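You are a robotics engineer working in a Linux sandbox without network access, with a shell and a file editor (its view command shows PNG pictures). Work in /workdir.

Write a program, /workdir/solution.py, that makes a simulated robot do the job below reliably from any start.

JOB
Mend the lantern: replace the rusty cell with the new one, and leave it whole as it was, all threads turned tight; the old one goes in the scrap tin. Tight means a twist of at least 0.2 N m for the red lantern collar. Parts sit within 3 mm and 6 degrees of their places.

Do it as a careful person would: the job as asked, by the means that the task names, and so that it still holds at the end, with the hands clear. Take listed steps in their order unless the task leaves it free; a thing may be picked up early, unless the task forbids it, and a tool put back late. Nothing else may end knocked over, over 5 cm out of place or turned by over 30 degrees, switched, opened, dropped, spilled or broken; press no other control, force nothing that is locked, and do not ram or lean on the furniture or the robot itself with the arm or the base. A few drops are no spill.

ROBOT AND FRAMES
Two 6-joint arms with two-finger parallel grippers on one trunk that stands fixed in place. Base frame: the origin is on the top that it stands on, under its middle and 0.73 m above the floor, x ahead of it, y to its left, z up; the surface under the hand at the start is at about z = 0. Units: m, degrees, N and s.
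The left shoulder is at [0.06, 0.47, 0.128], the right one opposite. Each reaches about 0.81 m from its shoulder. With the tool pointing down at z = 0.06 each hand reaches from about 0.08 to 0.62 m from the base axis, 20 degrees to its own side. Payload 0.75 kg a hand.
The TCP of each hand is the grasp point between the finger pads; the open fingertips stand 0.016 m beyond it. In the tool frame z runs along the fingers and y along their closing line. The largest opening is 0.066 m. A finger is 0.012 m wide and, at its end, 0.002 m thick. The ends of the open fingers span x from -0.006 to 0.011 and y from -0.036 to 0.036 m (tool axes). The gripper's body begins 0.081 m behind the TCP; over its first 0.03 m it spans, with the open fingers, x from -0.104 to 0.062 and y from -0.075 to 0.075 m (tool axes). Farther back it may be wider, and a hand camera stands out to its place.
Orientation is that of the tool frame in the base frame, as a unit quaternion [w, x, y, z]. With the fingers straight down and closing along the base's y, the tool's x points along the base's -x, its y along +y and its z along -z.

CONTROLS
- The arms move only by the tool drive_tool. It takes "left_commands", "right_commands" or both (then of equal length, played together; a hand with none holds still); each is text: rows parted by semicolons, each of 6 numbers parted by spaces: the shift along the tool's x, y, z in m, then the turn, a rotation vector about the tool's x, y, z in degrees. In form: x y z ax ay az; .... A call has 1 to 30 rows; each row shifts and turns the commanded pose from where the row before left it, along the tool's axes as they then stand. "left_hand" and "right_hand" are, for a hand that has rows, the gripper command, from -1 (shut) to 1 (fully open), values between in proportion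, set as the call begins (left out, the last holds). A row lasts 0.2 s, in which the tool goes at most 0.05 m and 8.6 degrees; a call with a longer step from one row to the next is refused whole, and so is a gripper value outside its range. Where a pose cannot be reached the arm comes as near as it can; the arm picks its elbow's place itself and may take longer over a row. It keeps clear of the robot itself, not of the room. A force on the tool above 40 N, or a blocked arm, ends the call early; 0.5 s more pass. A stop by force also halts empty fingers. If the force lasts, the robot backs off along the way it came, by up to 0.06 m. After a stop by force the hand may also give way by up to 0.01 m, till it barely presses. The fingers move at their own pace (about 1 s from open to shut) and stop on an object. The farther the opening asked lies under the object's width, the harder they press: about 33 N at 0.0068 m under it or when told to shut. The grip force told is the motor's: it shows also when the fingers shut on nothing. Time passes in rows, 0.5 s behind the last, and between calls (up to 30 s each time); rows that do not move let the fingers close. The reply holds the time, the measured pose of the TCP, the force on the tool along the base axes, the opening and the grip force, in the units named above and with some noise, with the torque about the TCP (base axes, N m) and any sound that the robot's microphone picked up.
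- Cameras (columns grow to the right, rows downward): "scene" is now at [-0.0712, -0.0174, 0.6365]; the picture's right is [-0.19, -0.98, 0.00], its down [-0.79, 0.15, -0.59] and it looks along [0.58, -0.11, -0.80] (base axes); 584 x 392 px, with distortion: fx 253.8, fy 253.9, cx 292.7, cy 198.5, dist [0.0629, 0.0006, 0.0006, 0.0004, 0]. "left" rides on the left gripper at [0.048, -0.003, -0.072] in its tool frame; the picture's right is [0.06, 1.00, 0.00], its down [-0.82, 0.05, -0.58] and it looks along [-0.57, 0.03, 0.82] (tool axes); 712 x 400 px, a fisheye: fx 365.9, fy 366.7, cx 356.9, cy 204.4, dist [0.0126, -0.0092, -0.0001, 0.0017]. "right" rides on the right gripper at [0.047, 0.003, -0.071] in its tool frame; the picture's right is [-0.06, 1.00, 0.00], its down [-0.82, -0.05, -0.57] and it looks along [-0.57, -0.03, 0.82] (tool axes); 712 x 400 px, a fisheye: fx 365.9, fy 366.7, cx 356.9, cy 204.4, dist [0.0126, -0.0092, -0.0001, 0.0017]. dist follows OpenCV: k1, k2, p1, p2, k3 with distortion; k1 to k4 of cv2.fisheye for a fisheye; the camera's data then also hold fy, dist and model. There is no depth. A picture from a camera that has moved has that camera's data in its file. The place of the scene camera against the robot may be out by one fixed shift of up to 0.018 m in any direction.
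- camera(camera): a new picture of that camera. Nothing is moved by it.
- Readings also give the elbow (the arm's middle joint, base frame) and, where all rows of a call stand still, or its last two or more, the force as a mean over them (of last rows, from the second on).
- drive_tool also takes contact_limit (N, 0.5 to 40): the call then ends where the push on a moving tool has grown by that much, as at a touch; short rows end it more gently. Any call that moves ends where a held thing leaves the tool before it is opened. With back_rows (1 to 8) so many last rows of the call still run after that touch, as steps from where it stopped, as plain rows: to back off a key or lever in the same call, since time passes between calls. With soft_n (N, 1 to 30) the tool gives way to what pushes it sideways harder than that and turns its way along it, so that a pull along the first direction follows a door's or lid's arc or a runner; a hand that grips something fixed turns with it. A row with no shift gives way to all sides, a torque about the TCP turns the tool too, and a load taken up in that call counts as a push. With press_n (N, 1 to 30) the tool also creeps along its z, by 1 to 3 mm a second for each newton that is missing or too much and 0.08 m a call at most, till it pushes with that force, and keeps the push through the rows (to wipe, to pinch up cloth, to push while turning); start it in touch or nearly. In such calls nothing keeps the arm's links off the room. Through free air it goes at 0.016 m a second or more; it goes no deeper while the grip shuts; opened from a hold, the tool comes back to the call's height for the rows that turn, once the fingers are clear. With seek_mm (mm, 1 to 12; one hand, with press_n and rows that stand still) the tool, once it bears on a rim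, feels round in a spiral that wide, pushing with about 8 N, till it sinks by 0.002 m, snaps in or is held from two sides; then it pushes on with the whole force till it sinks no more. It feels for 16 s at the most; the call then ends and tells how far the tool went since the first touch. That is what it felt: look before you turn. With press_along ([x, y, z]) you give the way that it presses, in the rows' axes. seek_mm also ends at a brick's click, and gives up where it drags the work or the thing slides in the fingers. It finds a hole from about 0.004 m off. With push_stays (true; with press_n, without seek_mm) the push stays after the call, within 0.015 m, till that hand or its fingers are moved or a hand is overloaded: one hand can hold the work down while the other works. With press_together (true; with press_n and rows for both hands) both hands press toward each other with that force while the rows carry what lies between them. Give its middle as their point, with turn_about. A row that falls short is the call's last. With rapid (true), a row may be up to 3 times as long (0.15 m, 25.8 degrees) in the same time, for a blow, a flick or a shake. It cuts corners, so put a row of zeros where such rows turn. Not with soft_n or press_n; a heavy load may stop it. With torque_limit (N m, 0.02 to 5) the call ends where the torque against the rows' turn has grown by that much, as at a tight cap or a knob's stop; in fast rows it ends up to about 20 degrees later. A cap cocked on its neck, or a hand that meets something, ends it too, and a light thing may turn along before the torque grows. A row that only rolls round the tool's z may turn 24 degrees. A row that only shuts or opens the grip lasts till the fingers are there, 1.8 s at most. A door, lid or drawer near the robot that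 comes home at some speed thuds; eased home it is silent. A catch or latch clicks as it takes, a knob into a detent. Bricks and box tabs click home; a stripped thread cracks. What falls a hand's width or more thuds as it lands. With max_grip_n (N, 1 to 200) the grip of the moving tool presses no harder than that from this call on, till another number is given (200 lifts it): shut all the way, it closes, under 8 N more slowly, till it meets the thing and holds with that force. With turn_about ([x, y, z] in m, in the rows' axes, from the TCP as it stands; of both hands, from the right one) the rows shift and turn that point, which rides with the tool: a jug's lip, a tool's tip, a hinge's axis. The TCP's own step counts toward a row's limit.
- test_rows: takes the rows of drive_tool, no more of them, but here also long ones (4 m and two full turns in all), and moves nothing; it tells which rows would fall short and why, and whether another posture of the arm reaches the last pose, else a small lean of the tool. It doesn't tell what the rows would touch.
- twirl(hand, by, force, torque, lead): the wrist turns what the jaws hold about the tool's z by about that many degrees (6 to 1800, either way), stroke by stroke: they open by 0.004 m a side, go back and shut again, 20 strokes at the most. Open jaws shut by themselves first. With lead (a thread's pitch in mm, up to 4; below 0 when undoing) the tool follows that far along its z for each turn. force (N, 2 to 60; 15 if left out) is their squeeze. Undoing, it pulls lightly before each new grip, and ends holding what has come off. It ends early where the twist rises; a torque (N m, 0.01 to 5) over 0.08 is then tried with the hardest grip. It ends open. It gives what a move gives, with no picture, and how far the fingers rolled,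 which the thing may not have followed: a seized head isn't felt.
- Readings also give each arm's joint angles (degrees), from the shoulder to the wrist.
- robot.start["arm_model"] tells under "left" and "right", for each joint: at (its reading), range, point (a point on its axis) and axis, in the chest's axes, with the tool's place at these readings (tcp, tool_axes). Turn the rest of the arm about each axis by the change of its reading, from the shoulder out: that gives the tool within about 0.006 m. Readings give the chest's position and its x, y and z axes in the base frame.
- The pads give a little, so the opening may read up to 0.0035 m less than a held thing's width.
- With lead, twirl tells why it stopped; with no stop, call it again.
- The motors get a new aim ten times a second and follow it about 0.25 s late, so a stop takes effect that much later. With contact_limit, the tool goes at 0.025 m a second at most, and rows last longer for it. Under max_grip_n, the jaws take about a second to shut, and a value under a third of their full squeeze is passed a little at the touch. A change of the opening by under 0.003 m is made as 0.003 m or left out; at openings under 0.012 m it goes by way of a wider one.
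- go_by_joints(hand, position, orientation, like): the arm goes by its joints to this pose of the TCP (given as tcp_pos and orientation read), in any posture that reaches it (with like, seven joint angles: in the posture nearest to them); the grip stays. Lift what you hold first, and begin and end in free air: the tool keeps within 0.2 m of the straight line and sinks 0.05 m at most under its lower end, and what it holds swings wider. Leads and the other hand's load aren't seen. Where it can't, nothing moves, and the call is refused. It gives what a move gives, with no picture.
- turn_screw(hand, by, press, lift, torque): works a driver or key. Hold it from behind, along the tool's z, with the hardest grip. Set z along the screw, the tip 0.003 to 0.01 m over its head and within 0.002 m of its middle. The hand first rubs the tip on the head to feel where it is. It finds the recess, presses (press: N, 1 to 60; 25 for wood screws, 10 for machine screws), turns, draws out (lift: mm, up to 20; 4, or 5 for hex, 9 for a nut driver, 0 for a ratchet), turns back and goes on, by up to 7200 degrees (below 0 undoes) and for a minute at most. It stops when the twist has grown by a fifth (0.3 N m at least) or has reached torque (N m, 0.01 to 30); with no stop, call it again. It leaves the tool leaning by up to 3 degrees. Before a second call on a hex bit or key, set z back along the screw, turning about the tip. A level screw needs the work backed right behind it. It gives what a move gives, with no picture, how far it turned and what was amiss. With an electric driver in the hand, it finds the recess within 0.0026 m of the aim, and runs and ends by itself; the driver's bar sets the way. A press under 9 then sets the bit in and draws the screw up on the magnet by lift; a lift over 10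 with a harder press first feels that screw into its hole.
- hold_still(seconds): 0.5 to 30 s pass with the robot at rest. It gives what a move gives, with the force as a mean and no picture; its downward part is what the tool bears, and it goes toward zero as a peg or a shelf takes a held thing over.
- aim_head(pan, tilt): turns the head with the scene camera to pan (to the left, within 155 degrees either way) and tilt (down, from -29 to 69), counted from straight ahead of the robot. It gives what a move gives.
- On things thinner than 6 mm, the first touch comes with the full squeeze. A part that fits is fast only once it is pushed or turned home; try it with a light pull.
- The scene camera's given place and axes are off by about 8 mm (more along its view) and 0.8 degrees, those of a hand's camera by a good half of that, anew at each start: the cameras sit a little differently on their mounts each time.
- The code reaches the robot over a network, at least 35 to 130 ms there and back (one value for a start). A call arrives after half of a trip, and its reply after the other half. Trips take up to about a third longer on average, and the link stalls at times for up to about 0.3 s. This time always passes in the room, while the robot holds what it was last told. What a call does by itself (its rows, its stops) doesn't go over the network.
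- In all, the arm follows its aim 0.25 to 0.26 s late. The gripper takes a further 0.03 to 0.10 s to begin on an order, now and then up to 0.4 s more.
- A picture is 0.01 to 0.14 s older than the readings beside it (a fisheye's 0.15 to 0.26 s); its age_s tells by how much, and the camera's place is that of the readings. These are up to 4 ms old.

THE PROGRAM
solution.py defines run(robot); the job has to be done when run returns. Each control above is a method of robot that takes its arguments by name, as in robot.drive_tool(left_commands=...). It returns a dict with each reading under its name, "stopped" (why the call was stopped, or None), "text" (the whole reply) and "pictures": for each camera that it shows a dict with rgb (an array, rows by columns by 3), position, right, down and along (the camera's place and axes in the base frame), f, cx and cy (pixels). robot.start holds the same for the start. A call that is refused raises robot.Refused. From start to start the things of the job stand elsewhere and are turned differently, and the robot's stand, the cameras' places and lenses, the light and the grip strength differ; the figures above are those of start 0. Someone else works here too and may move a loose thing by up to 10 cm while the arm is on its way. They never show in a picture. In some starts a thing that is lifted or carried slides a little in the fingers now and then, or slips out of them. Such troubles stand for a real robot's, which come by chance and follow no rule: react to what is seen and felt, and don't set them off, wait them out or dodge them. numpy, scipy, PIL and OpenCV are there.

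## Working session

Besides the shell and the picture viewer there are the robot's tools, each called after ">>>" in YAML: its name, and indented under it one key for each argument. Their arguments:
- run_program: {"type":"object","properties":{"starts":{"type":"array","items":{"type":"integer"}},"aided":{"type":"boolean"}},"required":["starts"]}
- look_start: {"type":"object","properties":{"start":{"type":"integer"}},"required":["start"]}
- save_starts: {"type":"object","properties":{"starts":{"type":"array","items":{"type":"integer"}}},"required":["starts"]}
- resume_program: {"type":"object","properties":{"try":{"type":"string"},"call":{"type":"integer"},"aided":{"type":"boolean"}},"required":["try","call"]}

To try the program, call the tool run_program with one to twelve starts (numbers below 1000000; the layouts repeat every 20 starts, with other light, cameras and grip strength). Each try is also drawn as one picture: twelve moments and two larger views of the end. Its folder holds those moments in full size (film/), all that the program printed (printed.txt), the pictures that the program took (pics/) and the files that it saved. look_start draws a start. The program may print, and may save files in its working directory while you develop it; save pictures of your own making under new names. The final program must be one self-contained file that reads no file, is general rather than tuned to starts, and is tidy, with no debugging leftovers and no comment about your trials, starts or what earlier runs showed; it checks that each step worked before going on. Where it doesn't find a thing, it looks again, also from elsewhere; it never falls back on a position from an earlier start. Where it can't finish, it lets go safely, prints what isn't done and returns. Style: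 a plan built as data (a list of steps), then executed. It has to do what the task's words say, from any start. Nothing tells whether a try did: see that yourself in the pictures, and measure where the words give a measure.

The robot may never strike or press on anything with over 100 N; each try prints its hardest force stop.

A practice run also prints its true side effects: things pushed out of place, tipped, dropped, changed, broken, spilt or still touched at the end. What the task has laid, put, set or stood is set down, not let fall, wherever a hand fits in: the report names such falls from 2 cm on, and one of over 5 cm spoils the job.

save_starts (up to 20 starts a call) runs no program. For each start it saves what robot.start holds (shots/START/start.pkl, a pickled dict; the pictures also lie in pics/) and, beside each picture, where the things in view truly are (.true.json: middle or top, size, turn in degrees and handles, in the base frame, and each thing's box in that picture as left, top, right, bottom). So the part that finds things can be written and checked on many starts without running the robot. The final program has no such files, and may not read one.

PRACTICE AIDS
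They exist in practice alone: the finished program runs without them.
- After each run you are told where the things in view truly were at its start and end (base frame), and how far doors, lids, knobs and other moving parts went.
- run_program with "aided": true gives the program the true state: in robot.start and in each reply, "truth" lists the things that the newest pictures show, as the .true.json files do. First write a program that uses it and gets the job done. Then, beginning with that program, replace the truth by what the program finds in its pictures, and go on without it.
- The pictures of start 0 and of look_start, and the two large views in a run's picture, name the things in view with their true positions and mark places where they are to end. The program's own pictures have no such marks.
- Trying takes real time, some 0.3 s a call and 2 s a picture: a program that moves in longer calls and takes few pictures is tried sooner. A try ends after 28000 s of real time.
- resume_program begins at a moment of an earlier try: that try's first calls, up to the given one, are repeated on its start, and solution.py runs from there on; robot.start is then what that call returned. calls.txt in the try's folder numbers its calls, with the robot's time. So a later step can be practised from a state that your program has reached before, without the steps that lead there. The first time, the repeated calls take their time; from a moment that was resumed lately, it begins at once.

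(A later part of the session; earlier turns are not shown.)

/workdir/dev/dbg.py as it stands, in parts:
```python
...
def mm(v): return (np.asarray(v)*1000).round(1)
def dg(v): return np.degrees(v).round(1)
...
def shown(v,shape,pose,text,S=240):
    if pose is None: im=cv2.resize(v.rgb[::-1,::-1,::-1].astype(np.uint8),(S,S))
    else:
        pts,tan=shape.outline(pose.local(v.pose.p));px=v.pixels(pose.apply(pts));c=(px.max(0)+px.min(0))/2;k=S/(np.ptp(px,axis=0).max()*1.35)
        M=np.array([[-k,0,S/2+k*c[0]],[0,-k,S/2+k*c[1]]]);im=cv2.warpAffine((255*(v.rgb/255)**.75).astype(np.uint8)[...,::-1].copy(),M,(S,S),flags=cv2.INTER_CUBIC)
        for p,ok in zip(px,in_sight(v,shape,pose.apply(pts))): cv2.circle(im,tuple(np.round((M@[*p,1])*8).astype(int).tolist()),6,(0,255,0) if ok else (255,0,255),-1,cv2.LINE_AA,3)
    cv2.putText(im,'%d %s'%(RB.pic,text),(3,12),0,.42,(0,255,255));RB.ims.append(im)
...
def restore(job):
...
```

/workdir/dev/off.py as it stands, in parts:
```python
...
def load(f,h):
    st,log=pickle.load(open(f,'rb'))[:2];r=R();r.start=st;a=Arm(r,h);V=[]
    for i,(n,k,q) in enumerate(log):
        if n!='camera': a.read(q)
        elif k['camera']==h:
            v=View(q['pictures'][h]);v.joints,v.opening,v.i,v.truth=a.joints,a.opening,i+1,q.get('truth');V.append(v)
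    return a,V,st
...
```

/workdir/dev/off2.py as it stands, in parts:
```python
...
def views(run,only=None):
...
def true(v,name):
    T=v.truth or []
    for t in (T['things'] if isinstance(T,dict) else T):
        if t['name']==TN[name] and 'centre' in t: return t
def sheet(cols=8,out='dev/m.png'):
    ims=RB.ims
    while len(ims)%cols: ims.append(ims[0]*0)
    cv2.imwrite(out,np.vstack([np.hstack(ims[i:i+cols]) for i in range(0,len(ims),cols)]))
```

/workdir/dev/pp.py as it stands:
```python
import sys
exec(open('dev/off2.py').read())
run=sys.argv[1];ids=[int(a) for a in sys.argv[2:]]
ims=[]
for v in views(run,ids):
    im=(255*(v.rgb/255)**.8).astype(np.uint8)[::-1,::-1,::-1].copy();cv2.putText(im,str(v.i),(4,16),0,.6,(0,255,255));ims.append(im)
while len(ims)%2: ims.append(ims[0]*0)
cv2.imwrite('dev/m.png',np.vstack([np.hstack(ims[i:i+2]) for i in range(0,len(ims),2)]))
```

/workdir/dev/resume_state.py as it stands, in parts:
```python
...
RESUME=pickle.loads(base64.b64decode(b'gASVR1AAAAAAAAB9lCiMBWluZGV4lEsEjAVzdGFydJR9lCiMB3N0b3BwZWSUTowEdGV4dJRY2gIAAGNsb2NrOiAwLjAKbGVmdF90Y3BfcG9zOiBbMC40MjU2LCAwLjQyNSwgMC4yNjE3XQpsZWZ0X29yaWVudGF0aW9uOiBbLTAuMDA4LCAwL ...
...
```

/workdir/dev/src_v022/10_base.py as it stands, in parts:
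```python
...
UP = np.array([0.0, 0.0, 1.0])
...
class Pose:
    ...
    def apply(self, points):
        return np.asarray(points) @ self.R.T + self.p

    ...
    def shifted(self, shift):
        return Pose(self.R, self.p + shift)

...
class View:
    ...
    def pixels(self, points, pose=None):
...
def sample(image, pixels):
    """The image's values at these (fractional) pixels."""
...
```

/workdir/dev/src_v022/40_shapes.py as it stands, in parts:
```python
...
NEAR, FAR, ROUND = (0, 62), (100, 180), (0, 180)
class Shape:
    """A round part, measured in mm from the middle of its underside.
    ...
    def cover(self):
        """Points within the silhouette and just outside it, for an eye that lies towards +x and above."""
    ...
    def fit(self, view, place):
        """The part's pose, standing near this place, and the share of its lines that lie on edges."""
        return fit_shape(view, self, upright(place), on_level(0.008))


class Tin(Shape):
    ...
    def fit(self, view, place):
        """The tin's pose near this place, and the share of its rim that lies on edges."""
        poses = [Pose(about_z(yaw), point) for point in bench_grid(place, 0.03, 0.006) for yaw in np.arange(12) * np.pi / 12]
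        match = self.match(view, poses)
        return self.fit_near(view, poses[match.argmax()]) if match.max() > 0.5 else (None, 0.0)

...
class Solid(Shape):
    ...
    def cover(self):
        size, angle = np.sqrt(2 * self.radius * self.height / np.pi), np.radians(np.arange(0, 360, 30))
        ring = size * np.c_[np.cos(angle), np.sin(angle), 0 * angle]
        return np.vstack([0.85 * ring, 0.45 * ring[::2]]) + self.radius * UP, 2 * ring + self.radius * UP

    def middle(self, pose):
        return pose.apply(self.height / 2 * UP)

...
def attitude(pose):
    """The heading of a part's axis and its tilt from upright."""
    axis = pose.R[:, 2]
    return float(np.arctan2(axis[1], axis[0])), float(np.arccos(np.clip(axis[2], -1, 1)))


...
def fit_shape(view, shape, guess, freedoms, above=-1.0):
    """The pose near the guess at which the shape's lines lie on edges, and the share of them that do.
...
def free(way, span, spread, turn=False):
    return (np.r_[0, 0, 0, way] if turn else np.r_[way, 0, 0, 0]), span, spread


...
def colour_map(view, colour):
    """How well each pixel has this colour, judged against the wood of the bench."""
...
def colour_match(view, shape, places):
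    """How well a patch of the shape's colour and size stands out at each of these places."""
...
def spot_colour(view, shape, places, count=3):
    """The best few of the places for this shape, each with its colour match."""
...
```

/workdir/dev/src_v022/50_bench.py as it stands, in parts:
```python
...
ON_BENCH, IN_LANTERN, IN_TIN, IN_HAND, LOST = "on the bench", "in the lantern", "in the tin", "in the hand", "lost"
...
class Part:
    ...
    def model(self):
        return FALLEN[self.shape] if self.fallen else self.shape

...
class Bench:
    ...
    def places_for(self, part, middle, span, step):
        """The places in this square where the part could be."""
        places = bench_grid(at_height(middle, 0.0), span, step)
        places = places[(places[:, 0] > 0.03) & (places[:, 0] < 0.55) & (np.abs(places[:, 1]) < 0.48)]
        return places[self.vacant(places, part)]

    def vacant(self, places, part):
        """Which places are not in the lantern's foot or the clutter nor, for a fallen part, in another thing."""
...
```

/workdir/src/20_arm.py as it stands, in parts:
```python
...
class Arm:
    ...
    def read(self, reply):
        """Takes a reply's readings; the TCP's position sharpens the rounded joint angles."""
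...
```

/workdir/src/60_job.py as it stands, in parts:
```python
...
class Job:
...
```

```bash
cd /workdir && python dev/pp.py 022_start60 560 567 570 616 && cp dev/m.png dev/m1.png && python dev/pp.py 022_start65 275 278 && sed -n 120,147p runs/022_start60/notes.txt | grep -v " lower " | cut -c1-160
```

```text
#461 t651 recognise head (array([163.2, 105. ,   0. ]), array([0., 0.])) 0.80
#464 t654 recognise new cell (array([315.5,  52.9,   0. ]), array([0., 0.])) 0.92
#468 t661 recognise tin (array([345.4, -81.7,   0. ]), array([0., 0.])) 0.75
#473 t670 recognise rusty cell (array([204.7, -77.1,   0. ]), array([0., 0.])) 1.00
#473 t670 transfer rusty cell right lean 0.0 into_tin [345.4 -81.7   0. ]
#478 t680 recognise rusty cell (array([204.9, -79.7,   0. ]), array([0., 0.])) 0.85
#483 t684 refine rusty cell [205.1 -79.6   0. ] [0.2 0.1 0. ] 0.81
#495 t701 closed rusty cell 0.0309 22.7 [204.9 -79.6  67.2]
#498 t705           TRUE old 207 -81 115 y-121 t0
#498 t705 in hand rusty cell w 0.0309 at [203.9 -80.1  78.9] change [ 0.4 -0.1  1.3] tilt [61.9  1.5] 0.72 0.79
#502 t710           TRUE old 327 -113 134 y-138 t1
#502 t710 in hand rusty cell w 0.0309 at [ 324.6 -110.7   97.6] change [ 0.3 -0.1 -0.3] tilt [-73.5   0.2] 0.80 0.84
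#502 t710 tin [345.6 -81.2   0. ] [0.2 0.4 0. ] 0.75
#506 t714           TRUE old 349 -83 93 y-137 t1
#506 t714 in hand rusty cell w 0.0309 at [345.9 -81.2  57. ] change [-0.1  0.   0.2] tilt [-2.2  0.3] 0.82 0.82
#526 t741 put rusty cell True [ 0.3  0.  -1. ] tilt [-97.5   0.2]
#530 t746           TRUE old 349 -83 39 y-137 t0
#530 t746 in tin? 0.30
#530 t746 STEP put the new cell in
#534 t753 recognise new cell (array([315.2,  52.8,   0. ]), array([0., 0.])) 0.93
#534 t753 transfer new cell left lean 0.0 into_lantern [325.9 162.6   0. ]
#538 t756 refine new cell [315.5  52.6   0. ] [ 0.3 -0.2  0. ] 0.87
#550 t773 closed new cell 0.0309 22.3 [315.8  52.9  66.7]
#553 t777           TRUE new 319 51 116 y65 t1
#553 t777 in hand new cell w 0.0309 at [314.3  54.8  80.4] change [ 0.6 -0.   0.7] tilt [-58.1   1.8] 0.68 0.79
```

View /workdir/dev/m1.png

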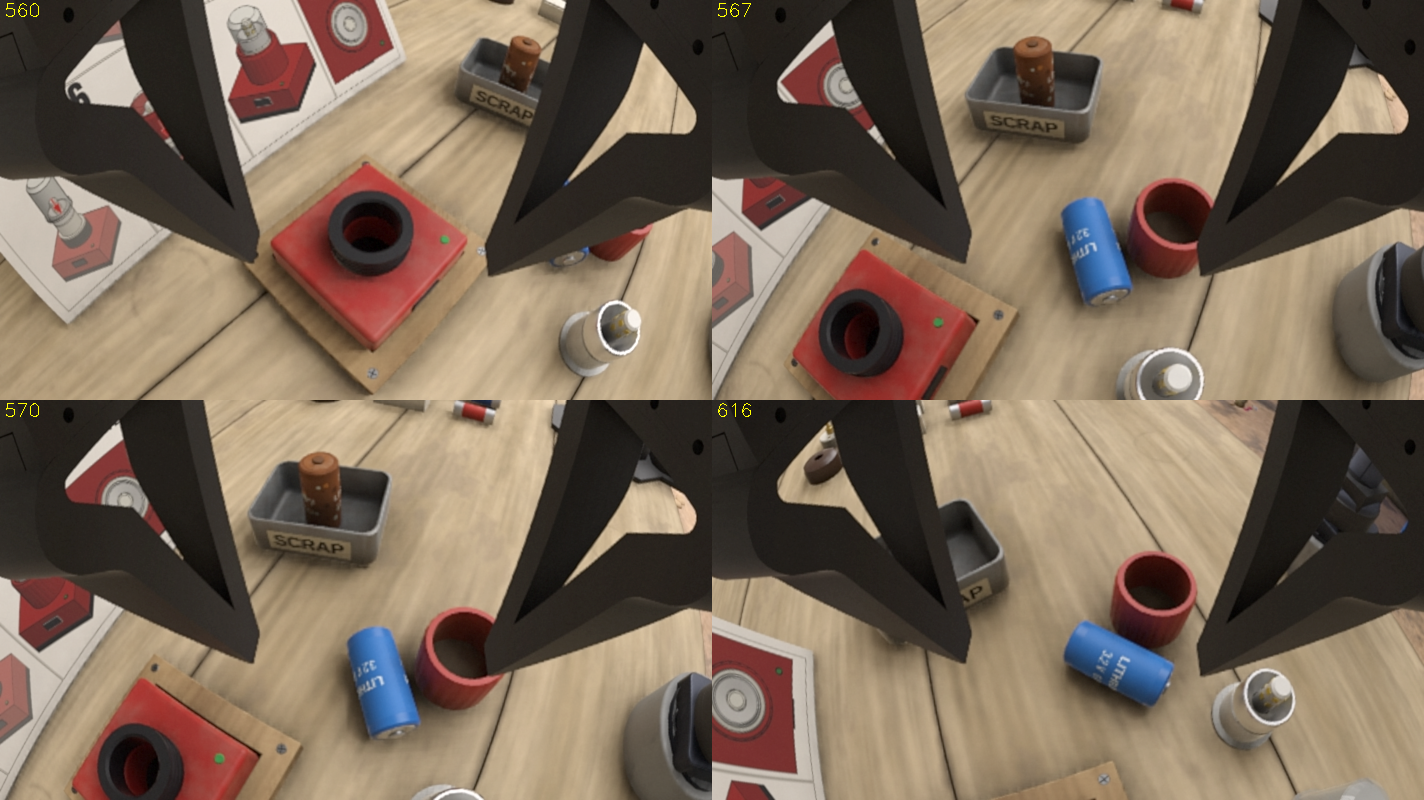

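View /workdir/dev/m.png

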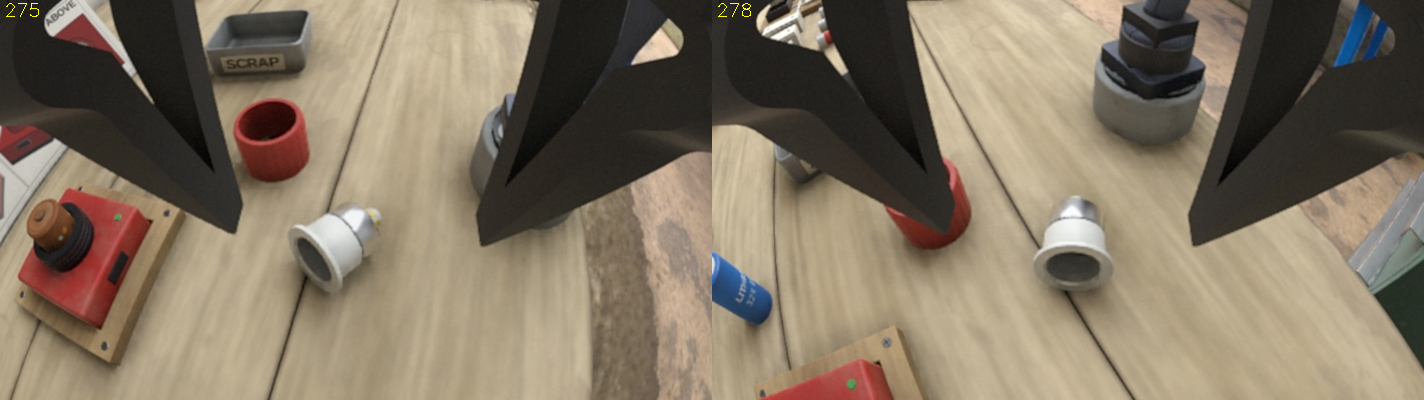

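```bash
cd /workdir && python - <<'E'
exec(open('dev/off2.py').read())
C=pickle.load(open('runs/022_start60/checkpoints.pkl','rb'));st=C[max(C)]
print({n:(d['place'],None if d['pose'] is None else mm(d['pose'][1])) for n,d in st['parts'].items()})
cl=st['clutter'];print(len(cl),mm(cl[(cl[:,0]>.03)&(abs(cl[:,1])<.3)&(cl[:,0]<.45)][:,:2]).astype(int).tolist())
E
grep -A70 "DROP collar" runs/022_start69/notes.txt | grep -v -E " (lower|undo|screw|in hand|bare.) " | cut -c1-150 | head -70
```

```text
{'collar': ('on the bench', array([210.6,  19.4,   0. ])), 'globe': ('on the bench', array([150.7, 198.9,   0. ])), 'head': ('on the bench', array([163.2, 105. ,   0. ])), 'rusty cell': ('in the tin', array([346. , -81.2,   4. ])), 'new cell': ('on the bench', array([315.5,  52.9,   0. ])), 'tin': ('on the bench', array([345.6, -81.2,   0. ]))}
495 []
#178 t242 DROP collar 5/15 [-38.9 -46.6 141.8]
#179 t243    [drive_tool] None ['heard: thud']
#180 t244 MISHAP dev slip
#184 t248 in seat? collar [ 5.4 -6.6 51. ] 0.32
#192 t258 recognise collar (array([217.2, -44.4,  42. ]), array([  0., 180.])) 0.76
#195 t263 recognise collar (array([217. , -44.4,  42. ]), array([  0., 180.])) 0.77
#198 t268 recognise new cell (array([361. ,  11.2,   0. ]), array([0., 0.])) 0.96
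#202 t276 recognise tin (array([ 258.5, -141.2,    0. ]), array([0., 0.])) 0.75
#207 t284 recognise collar (array([217.6, -44. ,  42. ]), array([  0., 180.])) 0.79
#210 t289 recognise collar (array([216.8, -44.9,  42. ]), array([  0., 180.])) 0.77
#210 t289 turn over collar left [  0. 180.  90.  60. -38.]
#229 t321 closed collar 0.0564 22.7 [219.1 -39.8  26.6]
#232 t326           TRUE collar 221 -42 151 y-109 t179
#238 t339           TRUE collar 326 362 171 y154 t92
#241 t343           TRUE collar 325 361 46 y154 t91
#248 t353 put collar True [ 0.3 -0.7  0.3] tilt [-108.7   89.5]
#254 t365           TRUE collar 328 361 29 y162 t90
#254 t365 recognise collar (array([332.7, 377.7,  28.5]), array([-108.8,   90. ])) 0.90
#257 t372 recognise collar (array([332.4, 377.9,  28.5]), array([-108.8,   90. ])) 0.79
#257 t372 turn over collar left [-108.8   90.    90.  -108.8    7. ]
#278 t404 closed collar 0.0564 22.4 [325.7 358.2  36.8]
#281 t409           TRUE collar 326 363 163 y161 t90
#284 t411           TRUE collar 327 363 170 y161 t90
#287 t416           TRUE collar 326 363 48 y162 t90
#295 t427 put collar True [ 1.  -0.5  1.2] tilt [-108.3   89.7]
#302 t439           TRUE collar 330 361 29 y162 t90
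#302 t439 recognise collar (array([334.2, 377.7,  28.5]), array([-109.3,   90. ])) 0.86
#306 t446 recognise collar (array([333.9, 378.2,  28.5]), array([-108.6,   90. ])) 0.76
#306 t446 turn over collar left [-108.6   90.    90.  -108.6    7. ]
#325 t475 closed collar 0.0567 22.1 [326.9 358.3  36.4]
#328 t480           TRUE collar 329 364 168 y161 t90
#331 t482           TRUE collar 327 363 169 y162 t90
#334 t487           TRUE collar 326 362 47 y163 t90
#342 t498 put collar True [0.6 0.2 1.1] tilt [-108.3   90. ]
#348 t509           TRUE collar 329 362 29 y162 t90
#348 t509 recognise collar (array([333.5, 378.7,  28.5]), array([-108.7,   90. ])) 0.91
#351 t515 recognise collar (array([333. , 378.8,  28.5]), array([-108.2,   90. ])) 0.72
#351 t515 turn over collar left [-108.2   90.    90.  -108.2    7. ]
#372 t548 closed collar 0.0569 22.0 [327.  360.   36.8]
#375 t553           TRUE collar 329 362 161 y161 t90
#378 t555           TRUE collar 327 362 170 y162 t90
#382 t560           TRUE collar 327 362 45 y162 t90
#391 t573 put collar True [ 0.8 -0.8  1.6] tilt [-107.4   89.9]
#397 t584           TRUE collar 324 362 29 y162 t90
#397 t584 recognise collar (array([328.8, 379.1,  28.5]), array([-108.5,   90. ])) 0.89
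#400 t591 recognise collar (array([327.9, 379.3,  28.5]), array([-107.9,   90. ])) 0.80
#400 t591 turn over collar left [-107.9   90.    90.  -107.9    7. ]
```

```bash
cd /workdir && cat > dev/st.py <<'E'
exec(open('dev/off2.py').read())
def state(run,call=10**9):
    C=pickle.load(open(f'runs/{run}/checkpoints.pkl','rb'));st=C[max(c for c in C if c<=call)]
    global RESUME;RESUME=st
    class R: start=st['start']
    job=Job(R);restore(job);return job
E
python - <<'E'
exec(open('dev/st.py').read())
job=state('022_start60');B=job.bench;part=B.parts['new cell'];part.fallen=True;part.place=LOST
for v in views('022_start60',[567,570,616]):
    pl=B.places_for(part,[.237,.039,0],.14,.004);m=colour_match(v,part.model,pl);print(v.i,m.max(),pl[m.argmax()])
    px=v.pixels(np.array([[.236,.040,.016]]));print(px,sample(v.rgb,px),[(c,float(sample(colour_map(v,c),px)[0])) for c in('blue','dull')])
    for p,s in spot_colour(v,part.model,pl,4):
        pose,sc=part.model.fit(v,p);print(mm(p),s,mm(part.model.middle(pose)),dg(attitude(pose)),sc,B.vacant(part.model.middle(pose)[None],part))
E
grep -n "recognise collar" runs/022_start60/notes.txt | tail -2;  grep -n "collar [0-9]" runs/022_start60/notes.txt | tail -4 | cut -c1-150
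```

```text
567 0.7222222222222222 [0.245 0.039 0.   ]
[[330.075 149.948]] [[ 92.809 128.734 178.969]] [('blue', 1.0), ('dull', 0.0)]
[245.  39.   0.] 0.7222222222222222 [234.1  41.2  16. ] [130.3  90. ] 0.6630434782608695 [False]
[229.  55.   0.] 0.4992582897345225 [234.1  41.3  16. ] [130.3  90. ] 0.6593406593406593 [False]
[257.  23.   0.] 0.4408670637342665 [232.9  43.3  18.6] [129.3  85.5] 0.6672527472527473 [False]
570 0.7222222222222222 [0.245 0.039 0.   ]
[[331.427 117.983]] [[110.562 144.062 189.781]] [('blue', 1.0), ('dull', 0.0)]
[245.  39.   0.] 0.7222222222222222 [234.5  40.6  16. ] [130.1  90. ] 0.6086956521739131 [False]
[225.  55.   0.] 0.49722222222222223 [234.5  40.6  16. ] [130.1  90. ] 0.6086956521739131 [False]
[257.  23.   0.] 0.4353176328870985 [233.2  43.3  20.9] [128.9  81.3] 0.6917391304347826 [False]
[245.  59.   0.] 0.38600310749477806 [233.2  43.3  20.9] [128.9  81.3] 0.6917391304347826 [False]
616 0.7569761276245117 [0.233 0.051 0.   ]
[[306.895 136.03 ]] [[ 54.22   89.688 141.794]] [('blue', 1.0), ('dull', 0.0)]
[233.  51.   0.] 0.7569761276245117 [235.4  45.   23.3] [124.3  76.6] 0.67 [False]
[245.  35.   0.] 0.7423266304863824 [234.2  41.2  16. ] [130.6  90. ] 0.6394193727771441 [False]
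[249.  15.   0.] 0.4425970819261339 [234.2  41.2  16. ] [130.6  90. ] 0.639028321603934 [False]
[213.  59.   0.] 0.4363636363636364 [234.2  41.3  16. ] [130.7  90. ] 0.6242655645807584 [False]
82:#340 t486 recognise collar (array([210.6,  18.9,   0. ]), array([0., 0.])) 0.99
118:#454 t644 recognise collar (array([210.6,  19.4,   0. ]), array([0., 0.])) 1.00
26:#177 t238           TRUE collar 214 18 165 y64 t0
29:#180 t242           TRUE collar 214 16 40 y64 t1
33:#192 t258           TRUE collar 214 16 21 y64 t0
150:#560 t786           TRUE new 237 39 16 y-140 t90 | collar 197 2 21 y65 t0
```

```bash
cd /workdir && grep -A75 "DROP rusty" runs/022_start69/notes.txt | grep -v -E " (lower|undo|screw|in hand) " | cut -c1-150 | sed 's/array//g' | head -62
```

```text
#644 t949 DROP rusty cell 0/12 [-176.2 -221.9   83.9]
#645 t950    [drive_tool] None ['heard: thud']
#646 t952 MISHAP dev slip
#652 t961           TRUE old 137 -111 16 y160 t90
#652 t961 in seat? rusty cell [-4.2  4.   8. ] 0.39
#657 t968 recognise tin (([ 258.7, -141.1,    0. ]), ([0., 0.])) 0.75
#659 t970 in tin? 0.00
#667 t982 recognise rusty cell (([142.5, -80.3,  16. ]), ([-110.1,   90. ])) 0.67
#671 t988 recognise rusty cell (([142.9, -80.6,  16. ]), ([-110.2,   90. ])) 0.66
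#675 t996 recognise collar (([329.4, 380. ,   0. ]), ([0., 0.])) 0.96
#678 t1000 recognise globe (([150.3, 159.2,   0. ]), ([0., 0.])) 0.73
#682 t1004 recognise head (([272. , 299.5,   0. ]), ([0., 0.])) 0.53
#686 t1009 recognise new cell (([361. ,  10.5,   0. ]), ([0., 0.])) 0.93
#690 t1017 recognise tin (([ 258.8, -141.2,    0. ]), ([0., 0.])) 0.75
#695 t1026 recognise rusty cell (([142.5, -80.5,  16. ]), ([-110.2,   90. ])) 0.64
#698 t1032 recognise rusty cell (([142.9, -80.3,  16. ]), ([-110.4,   90. ])) 0.69
#698 t1032 turn over rusty cell right [-110.4   90.     0.    69.6   52. ]
#702 t1044 recognise rusty cell (([143.3, -83. ,  16. ]), ([-110.1,   90. ])) 0.65
#705 t1049 recognise rusty cell (([ 120.6, -144.2,   16. ]), ([69.6, 90. ])) 0.57
#705 t1049 turn over rusty cell left [ 69.6  90.    0.   69.6 -38. ]
#725 t1085 closed rusty cell 0.0309 22.3 [ 133.9 -106.9   21.4]
#728 t1089           TRUE old 136 -109 79 y152 t92
#728 t1089 MISHAP there is no room to set the rusty cell down
#734 t1103           TRUE old 275 402 149 y0 t128
#734 t1103 recognise collar None 0.00
#737 t1107           TRUE old 279 354 152 y47 t128
#737 t1107 recognise collar None 0.00
#740 t1112           TRUE old 304 435 150 y-46 t128
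#740 t1112 recognise collar None 0.00
#744 t1117           TRUE old 321 429 231 y18 t128
#747 t1121           TRUE old 327 381 153 y8 t113
#747 t1121 recognise collar None 0.00
#751 t1125           TRUE old 297 414 152 y5 t128
#751 t1125 recognise collar (([318.2, 334.2,   0. ]), ([0., 0.])) 0.16
#755 t1129           TRUE old 323 426 230 y18 t127
#759 t1133           TRUE old 267 354 150 y45 t128
#759 t1133 recognise collar None 0.00
#763 t1137           TRUE old 301 368 152 y50 t128
#763 t1137 recognise collar None 0.00
#767 t1142           TRUE old 321 424 230 y19 t128
#771 t1147           TRUE old 301 436 149 y-47 t128
#771 t1147 recognise collar None 0.00
#774 t1149           TRUE old 317 463 151 y-40 t128
#774 t1149 recognise collar None 0.00
#778 t1157           TRUE old 396 195 148 y-73 t128
#778 t1157 recognise collar (([260. , 170.5,   0. ]), ([0., 0.])) 0.11
#782 t1164           TRUE old 275 402 149 y0 t128
#782 t1164 recognise collar None 0.00
#785 t1167           TRUE old 279 356 152 y47 t128
#785 t1167 recognise collar None 0.00
#788 t1172           TRUE old 305 437 152 y-46 t128
#788 t1172 recognise collar None 0.00
#792 t1178           TRUE old 323 428 231 y19 t128
#796 t1182           TRUE old 320 375 152 y7 t113
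#796 t1182 recognise collar None 0.00
#799 t1185           TRUE old 291 409 150 y3 t128
#799 t1185 recognise collar None 0.00
#802 t1188           TRUE old 302 347 150 y0 t113
#802 t1188 recognise collar (([328.3, 376.9,   2.1]), ([67.4,  4.2])) 0.53
#805 t1194           TRUE old 309 328 151 y86 t128
#805 t1194 recognise collar None 0.00
#808 t1201           TRUE old 140 219 153 y-55 t128
```

```bash
cd /workdir && grep -A200 "DROP globe" runs/022_start63/notes.txt | grep -E "TRUE|turn over|closed|MISHAP|TROUBLE|recognise globe|drive_tool" | cut -c1-150 | sed 's/array//g' | head -40; grep -A12 "DROP new" runs/022_start67/notes.txt | cut -c1-150 | sed 's/array//g'
```

```text
#161 t225    [drive_tool] None ['heard: thud']
#162 t227    [drive_tool] None ['heard: thud, thud']
#162 t227 MISHAP dev slip
#175 t241 recognise globe (([459. , 154.8,  24.8]), ([89.5, 92. ])) 0.20
#178 t246 recognise globe (([495.4, 144.3,  24.8]), ([-146.4,   92. ])) 0.22
#181 t250 recognise globe (([476.2,  58.7,  24.8]), ([98.8, 92. ])) 0.17
#230 t312 recognise globe (([ 402.2, -357.8,   52.1]), ([-177.6,  125.9])) 0.42
#237 t323 recognise globe None 0.00
#240 t329 recognise globe (([492.9, 146. ,  42.9]), ([-132.1,  112.6])) 0.26
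#243 t335 recognise globe (([457.3, 310.6,  24.8]), ([140.9,  92. ])) 0.06
#248 t344 recognise globe (([ 404.5, -361.4,   24.8]), ([-175.6,   92. ])) 0.48
#251 t351 recognise globe (([ 402.8, -355.1,   24.8]), ([-176.,   92.])) 0.42
#265 t372 recognise globe (([ 401.8, -356.3,   52. ]), ([-177.5,  125.7])) 0.40
#268 t379 recognise globe (([ 404.3, -362.6,   24.8]), ([-176.6,   92. ])) 0.45
#271 t386 recognise globe (([ 400.3, -352.9,   48. ]), ([-173.2,  119.4])) 0.48
#271 t386 turn over globe right [-173.2  119.4   92.  -173.2   -6.7]
#293 t425 closed globe 0.0354 23.3 [ 371.  -356.7   40.4]
#293 t425 MISHAP the fingers did not close on the globe
#304 t445 recognise globe (([ 400.5, -350.5,   53.9]), ([-175.6,  128.6])) 0.49
#307 t450 recognise globe (([ 402.3, -350.2,   24.8]), ([-174.7,   92. ])) 0.41
#320 t470 recognise globe (([ 401.4, -349.4,   51.8]), ([-174.2,  125.3])) 0.50
#323 t476 recognise globe (([ 401.2, -359.6,   54.4]), ([-177.5,  129.2])) 0.42
#323 t476 turn over globe right [-177.5  129.2   92.  -177.5  -11.6]
#347 t517 closed globe 0.0354 22.3 [ 373.4 -360.8   41.7]
#347 t517 MISHAP the fingers did not close on the globe
#359 t539 recognise globe (([ 402.4, -355.4,   51.7]), ([-176.4,  125.2])) 0.49
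#362 t544 recognise globe (([ 344.6, -366.3,   19.8]), ([ 0.5, 53.1])) 0.45
#373 t563 recognise globe (([ 401.3, -355.8,   47.9]), ([-176.8,  119.2])) 0.39
#376 t570 recognise globe (([ 404.8, -359.6,   24.8]), ([-173.2,   92. ])) 0.45
#379 t578 recognise globe (([ 344.5, -366.2,   19.5]), ([-1.3, 52.1])) 0.41
#379 t578 turn over globe right [-173.2   92.    92.  -173.2    7. ]
#398 t614 closed globe 0.0352 23.8 [ 373.5 -363.3   31.6]
#398 t614 MISHAP the fingers did not close on the globe
#409 t635 recognise globe (([ 401.6, -357.1,   53.4]), ([-176.1,  127.8])) 0.43
#412 t640 recognise globe (([ 343.9, -362.5,   20. ]), ([10.6, 54. ])) 0.45
#423 t659 recognise globe (([ 401.1, -356.5,   52.3]), ([-175.3,  126.1])) 0.43
#426 t665 recognise globe (([ 345.2, -362.5,   19.5]), ([10.7, 52. ])) 0.43
#426 t665 turn over globe right [ 10.7  52.    0.   10.7 -19. ]
#447 t698    [drive_tool] stopped in row 1 (right hand): the held thing left the tool; the commanded pose is now the measured one []
#447 t698 MISHAP the right arm was stopped in row 1 (right hand): the held thing left the tool
#414 t585 DROP new cell 1/11 [ 70.1 -87.7  90.3]
#416 t588 MISHAP dev slip
#421 t592           TRUE new 295 -123 16 y-102 t90
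#421 t592 in seat? new cell [-6.9  8.6  8. ] 0.21
#428 t602 recognise new cell (([ 329., -127.,   16.]), ([168.6,  90. ])) 0.51
#431 t609 recognise new cell (([ 328.8, -127.1,   16. ]), ([167.7,  90. ])) 0.68
#435 t619 recognise collar (([249.5, 238.2,   0. ]), ([0., 0.])) 0.95
#438 t622 recognise globe (([150.5, 180. ,   0. ]), ([0., 0.])) 0.72
#442 t626 recognise head (([311.4, 338.8,   0. ]), ([0., 0.])) 0.72
#446 t632 recognise new cell (([ 329.2, -127.3,   16. ]), ([168.3,  90. ])) 0.58
#449 t639 recognise new cell (([ 326.8, -126.8,   16. ]), ([167.6,  90. ])) 0.66
#449 t639 TROUBLE there is no room to grip the fallen new cell
```

```bash
cd /workdir && python - <<'E'
exec(open('dev/st.py').read())
job=state('022_start63');B=job.bench;v=B.overview
im=cv2.resize(v.rgb.astype(np.uint8)[...,::-1],None,fx=2,fy=2,interpolation=cv2.INTER_CUBIC)
w=cv2.resize(colour_map(v,'wood'),None,fx=2,fy=2)
for p in v.pixels(np.c_[B.clutter[:,:2],0*B.clutter[:,0]]): cv2.circle(im,(int(2*p[0]),int(2*p[1])),2,(0,0,255),-1)
cv2.imwrite('dev/m.png',np.vstack([im[100:620],np.dstack([w*255]*3).astype(np.uint8)[100:620]]))
E
```

```text
(no output)
```

View /workdir/dev/m.png

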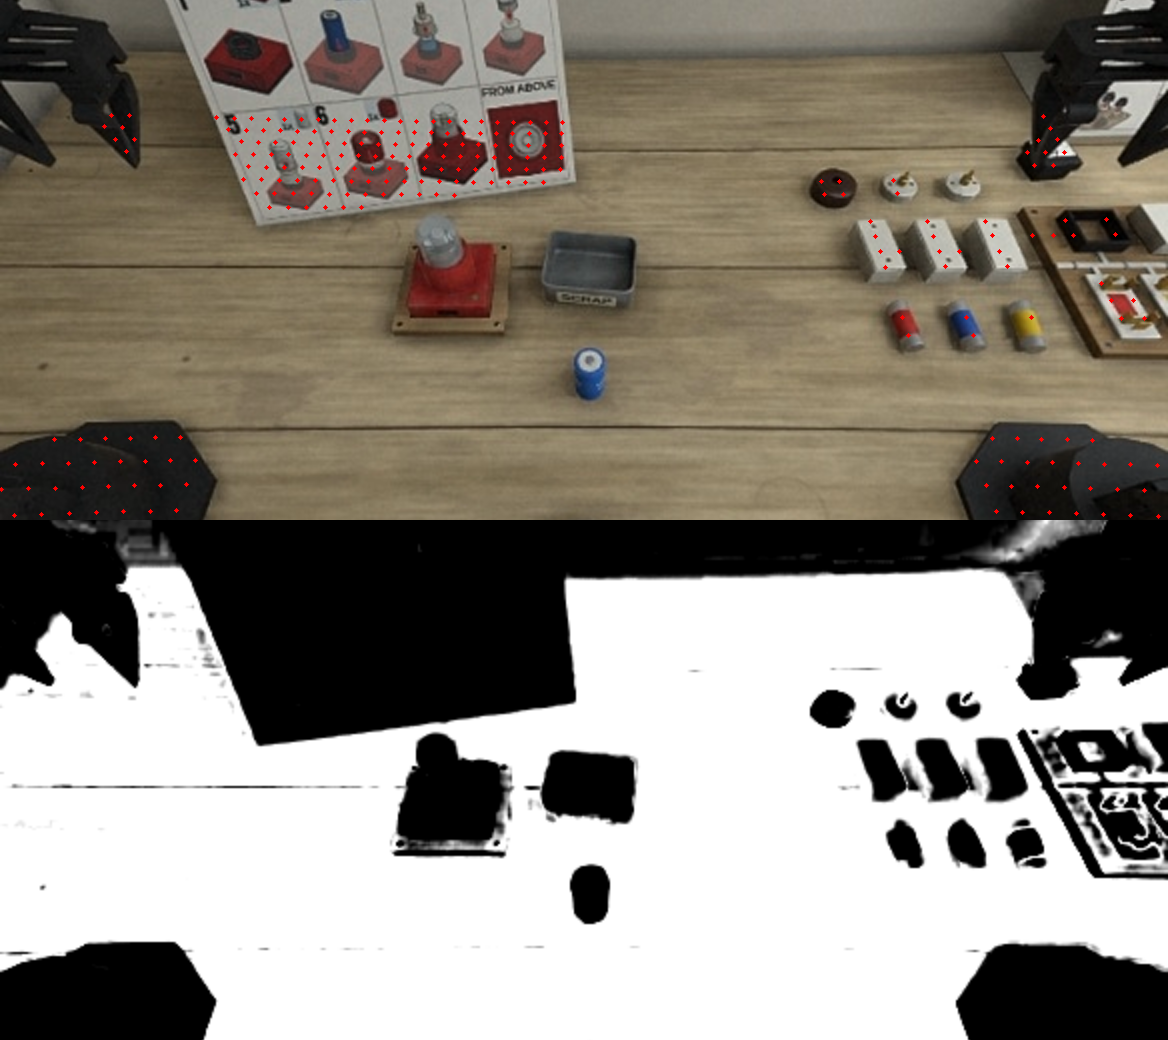

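```bash
cd /workdir && python - <<'E'
exec(open('dev/off2.py').read())
for R in (Shape(19,16,"dull",[(18.8,15.6,ROUND),(16.6,15.8,ROUND),(8.5,1,ROUND)],[],doubt=.1),
          Shape(19,16,"dull",[(16.3,15.6,(0,125)),(19,14.2,(60,180)),(8.5,1,ROUND)],[],doubt=.1)):
  for v in views('022_start71',[269,273,277,287]):
    if v.held:
        x,y,z=v.tool.R.T;guess=v.held[0].shifted(.002*UP);v.held=None
        pivot=np.r_[np.cross(y,.015*UP)*-1,y]
        pose,s=fit_shape(v,R,guess,[free(x,.003,.002),free(z,.008,.002),free(y,0,.0005),(pivot,.3,.2)])
    else: pose,s=R.fit(v,np.array([.305,.326,0]))
    print(v.i,mm(pose.p),dg(attitude(pose)),s,true(v,'refl') and true(v,'refl')['centre'],sample(colour_map(v,'dull'),v.pixels(pose.apply(R.cover()[0]))).mean());shown(v,R,pose,'%.2f'%s,S=340)
sheet(4)
E
```

```text
269 [330.5  56.7  90.8] [123.8   7. ] 0.2830188679245283 [0.33, 0.059, 0.105] 0.84522355
273 [315.1 318.3  99.8] [149.4  23.7] 0.5294117647058824 [0.314, 0.319, 0.11] 0.94907784
277 [315.8 316.7  24.5] [149.2  35.2] 0.5728155339805825 [0.315, 0.318, 0.033] 0.9555575
287 [303.5 326.    0. ] [0. 0.] 0.38181818181818183 [0.307, 0.324, 0.008] 0.8106041
269 [331.7  55.2  87.7] [123.7  13.6] 0.3924050632911392 [0.33, 0.059, 0.105] 0.81717867
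273 [315.  318.2  99.8] [149.4  28.2] 0.5526315789473685 [0.314, 0.319, 0.11] 0.9647653
277 [317.5 315.4  21.9] [149.3  13.7] 0.4230769230769231 [0.315, 0.318, 0.033] 0.941084
287 [303.2 325.9   0. ] [0. 0.] 0.6190476190476191 [0.307, 0.324, 0.008] 0.84645873
```

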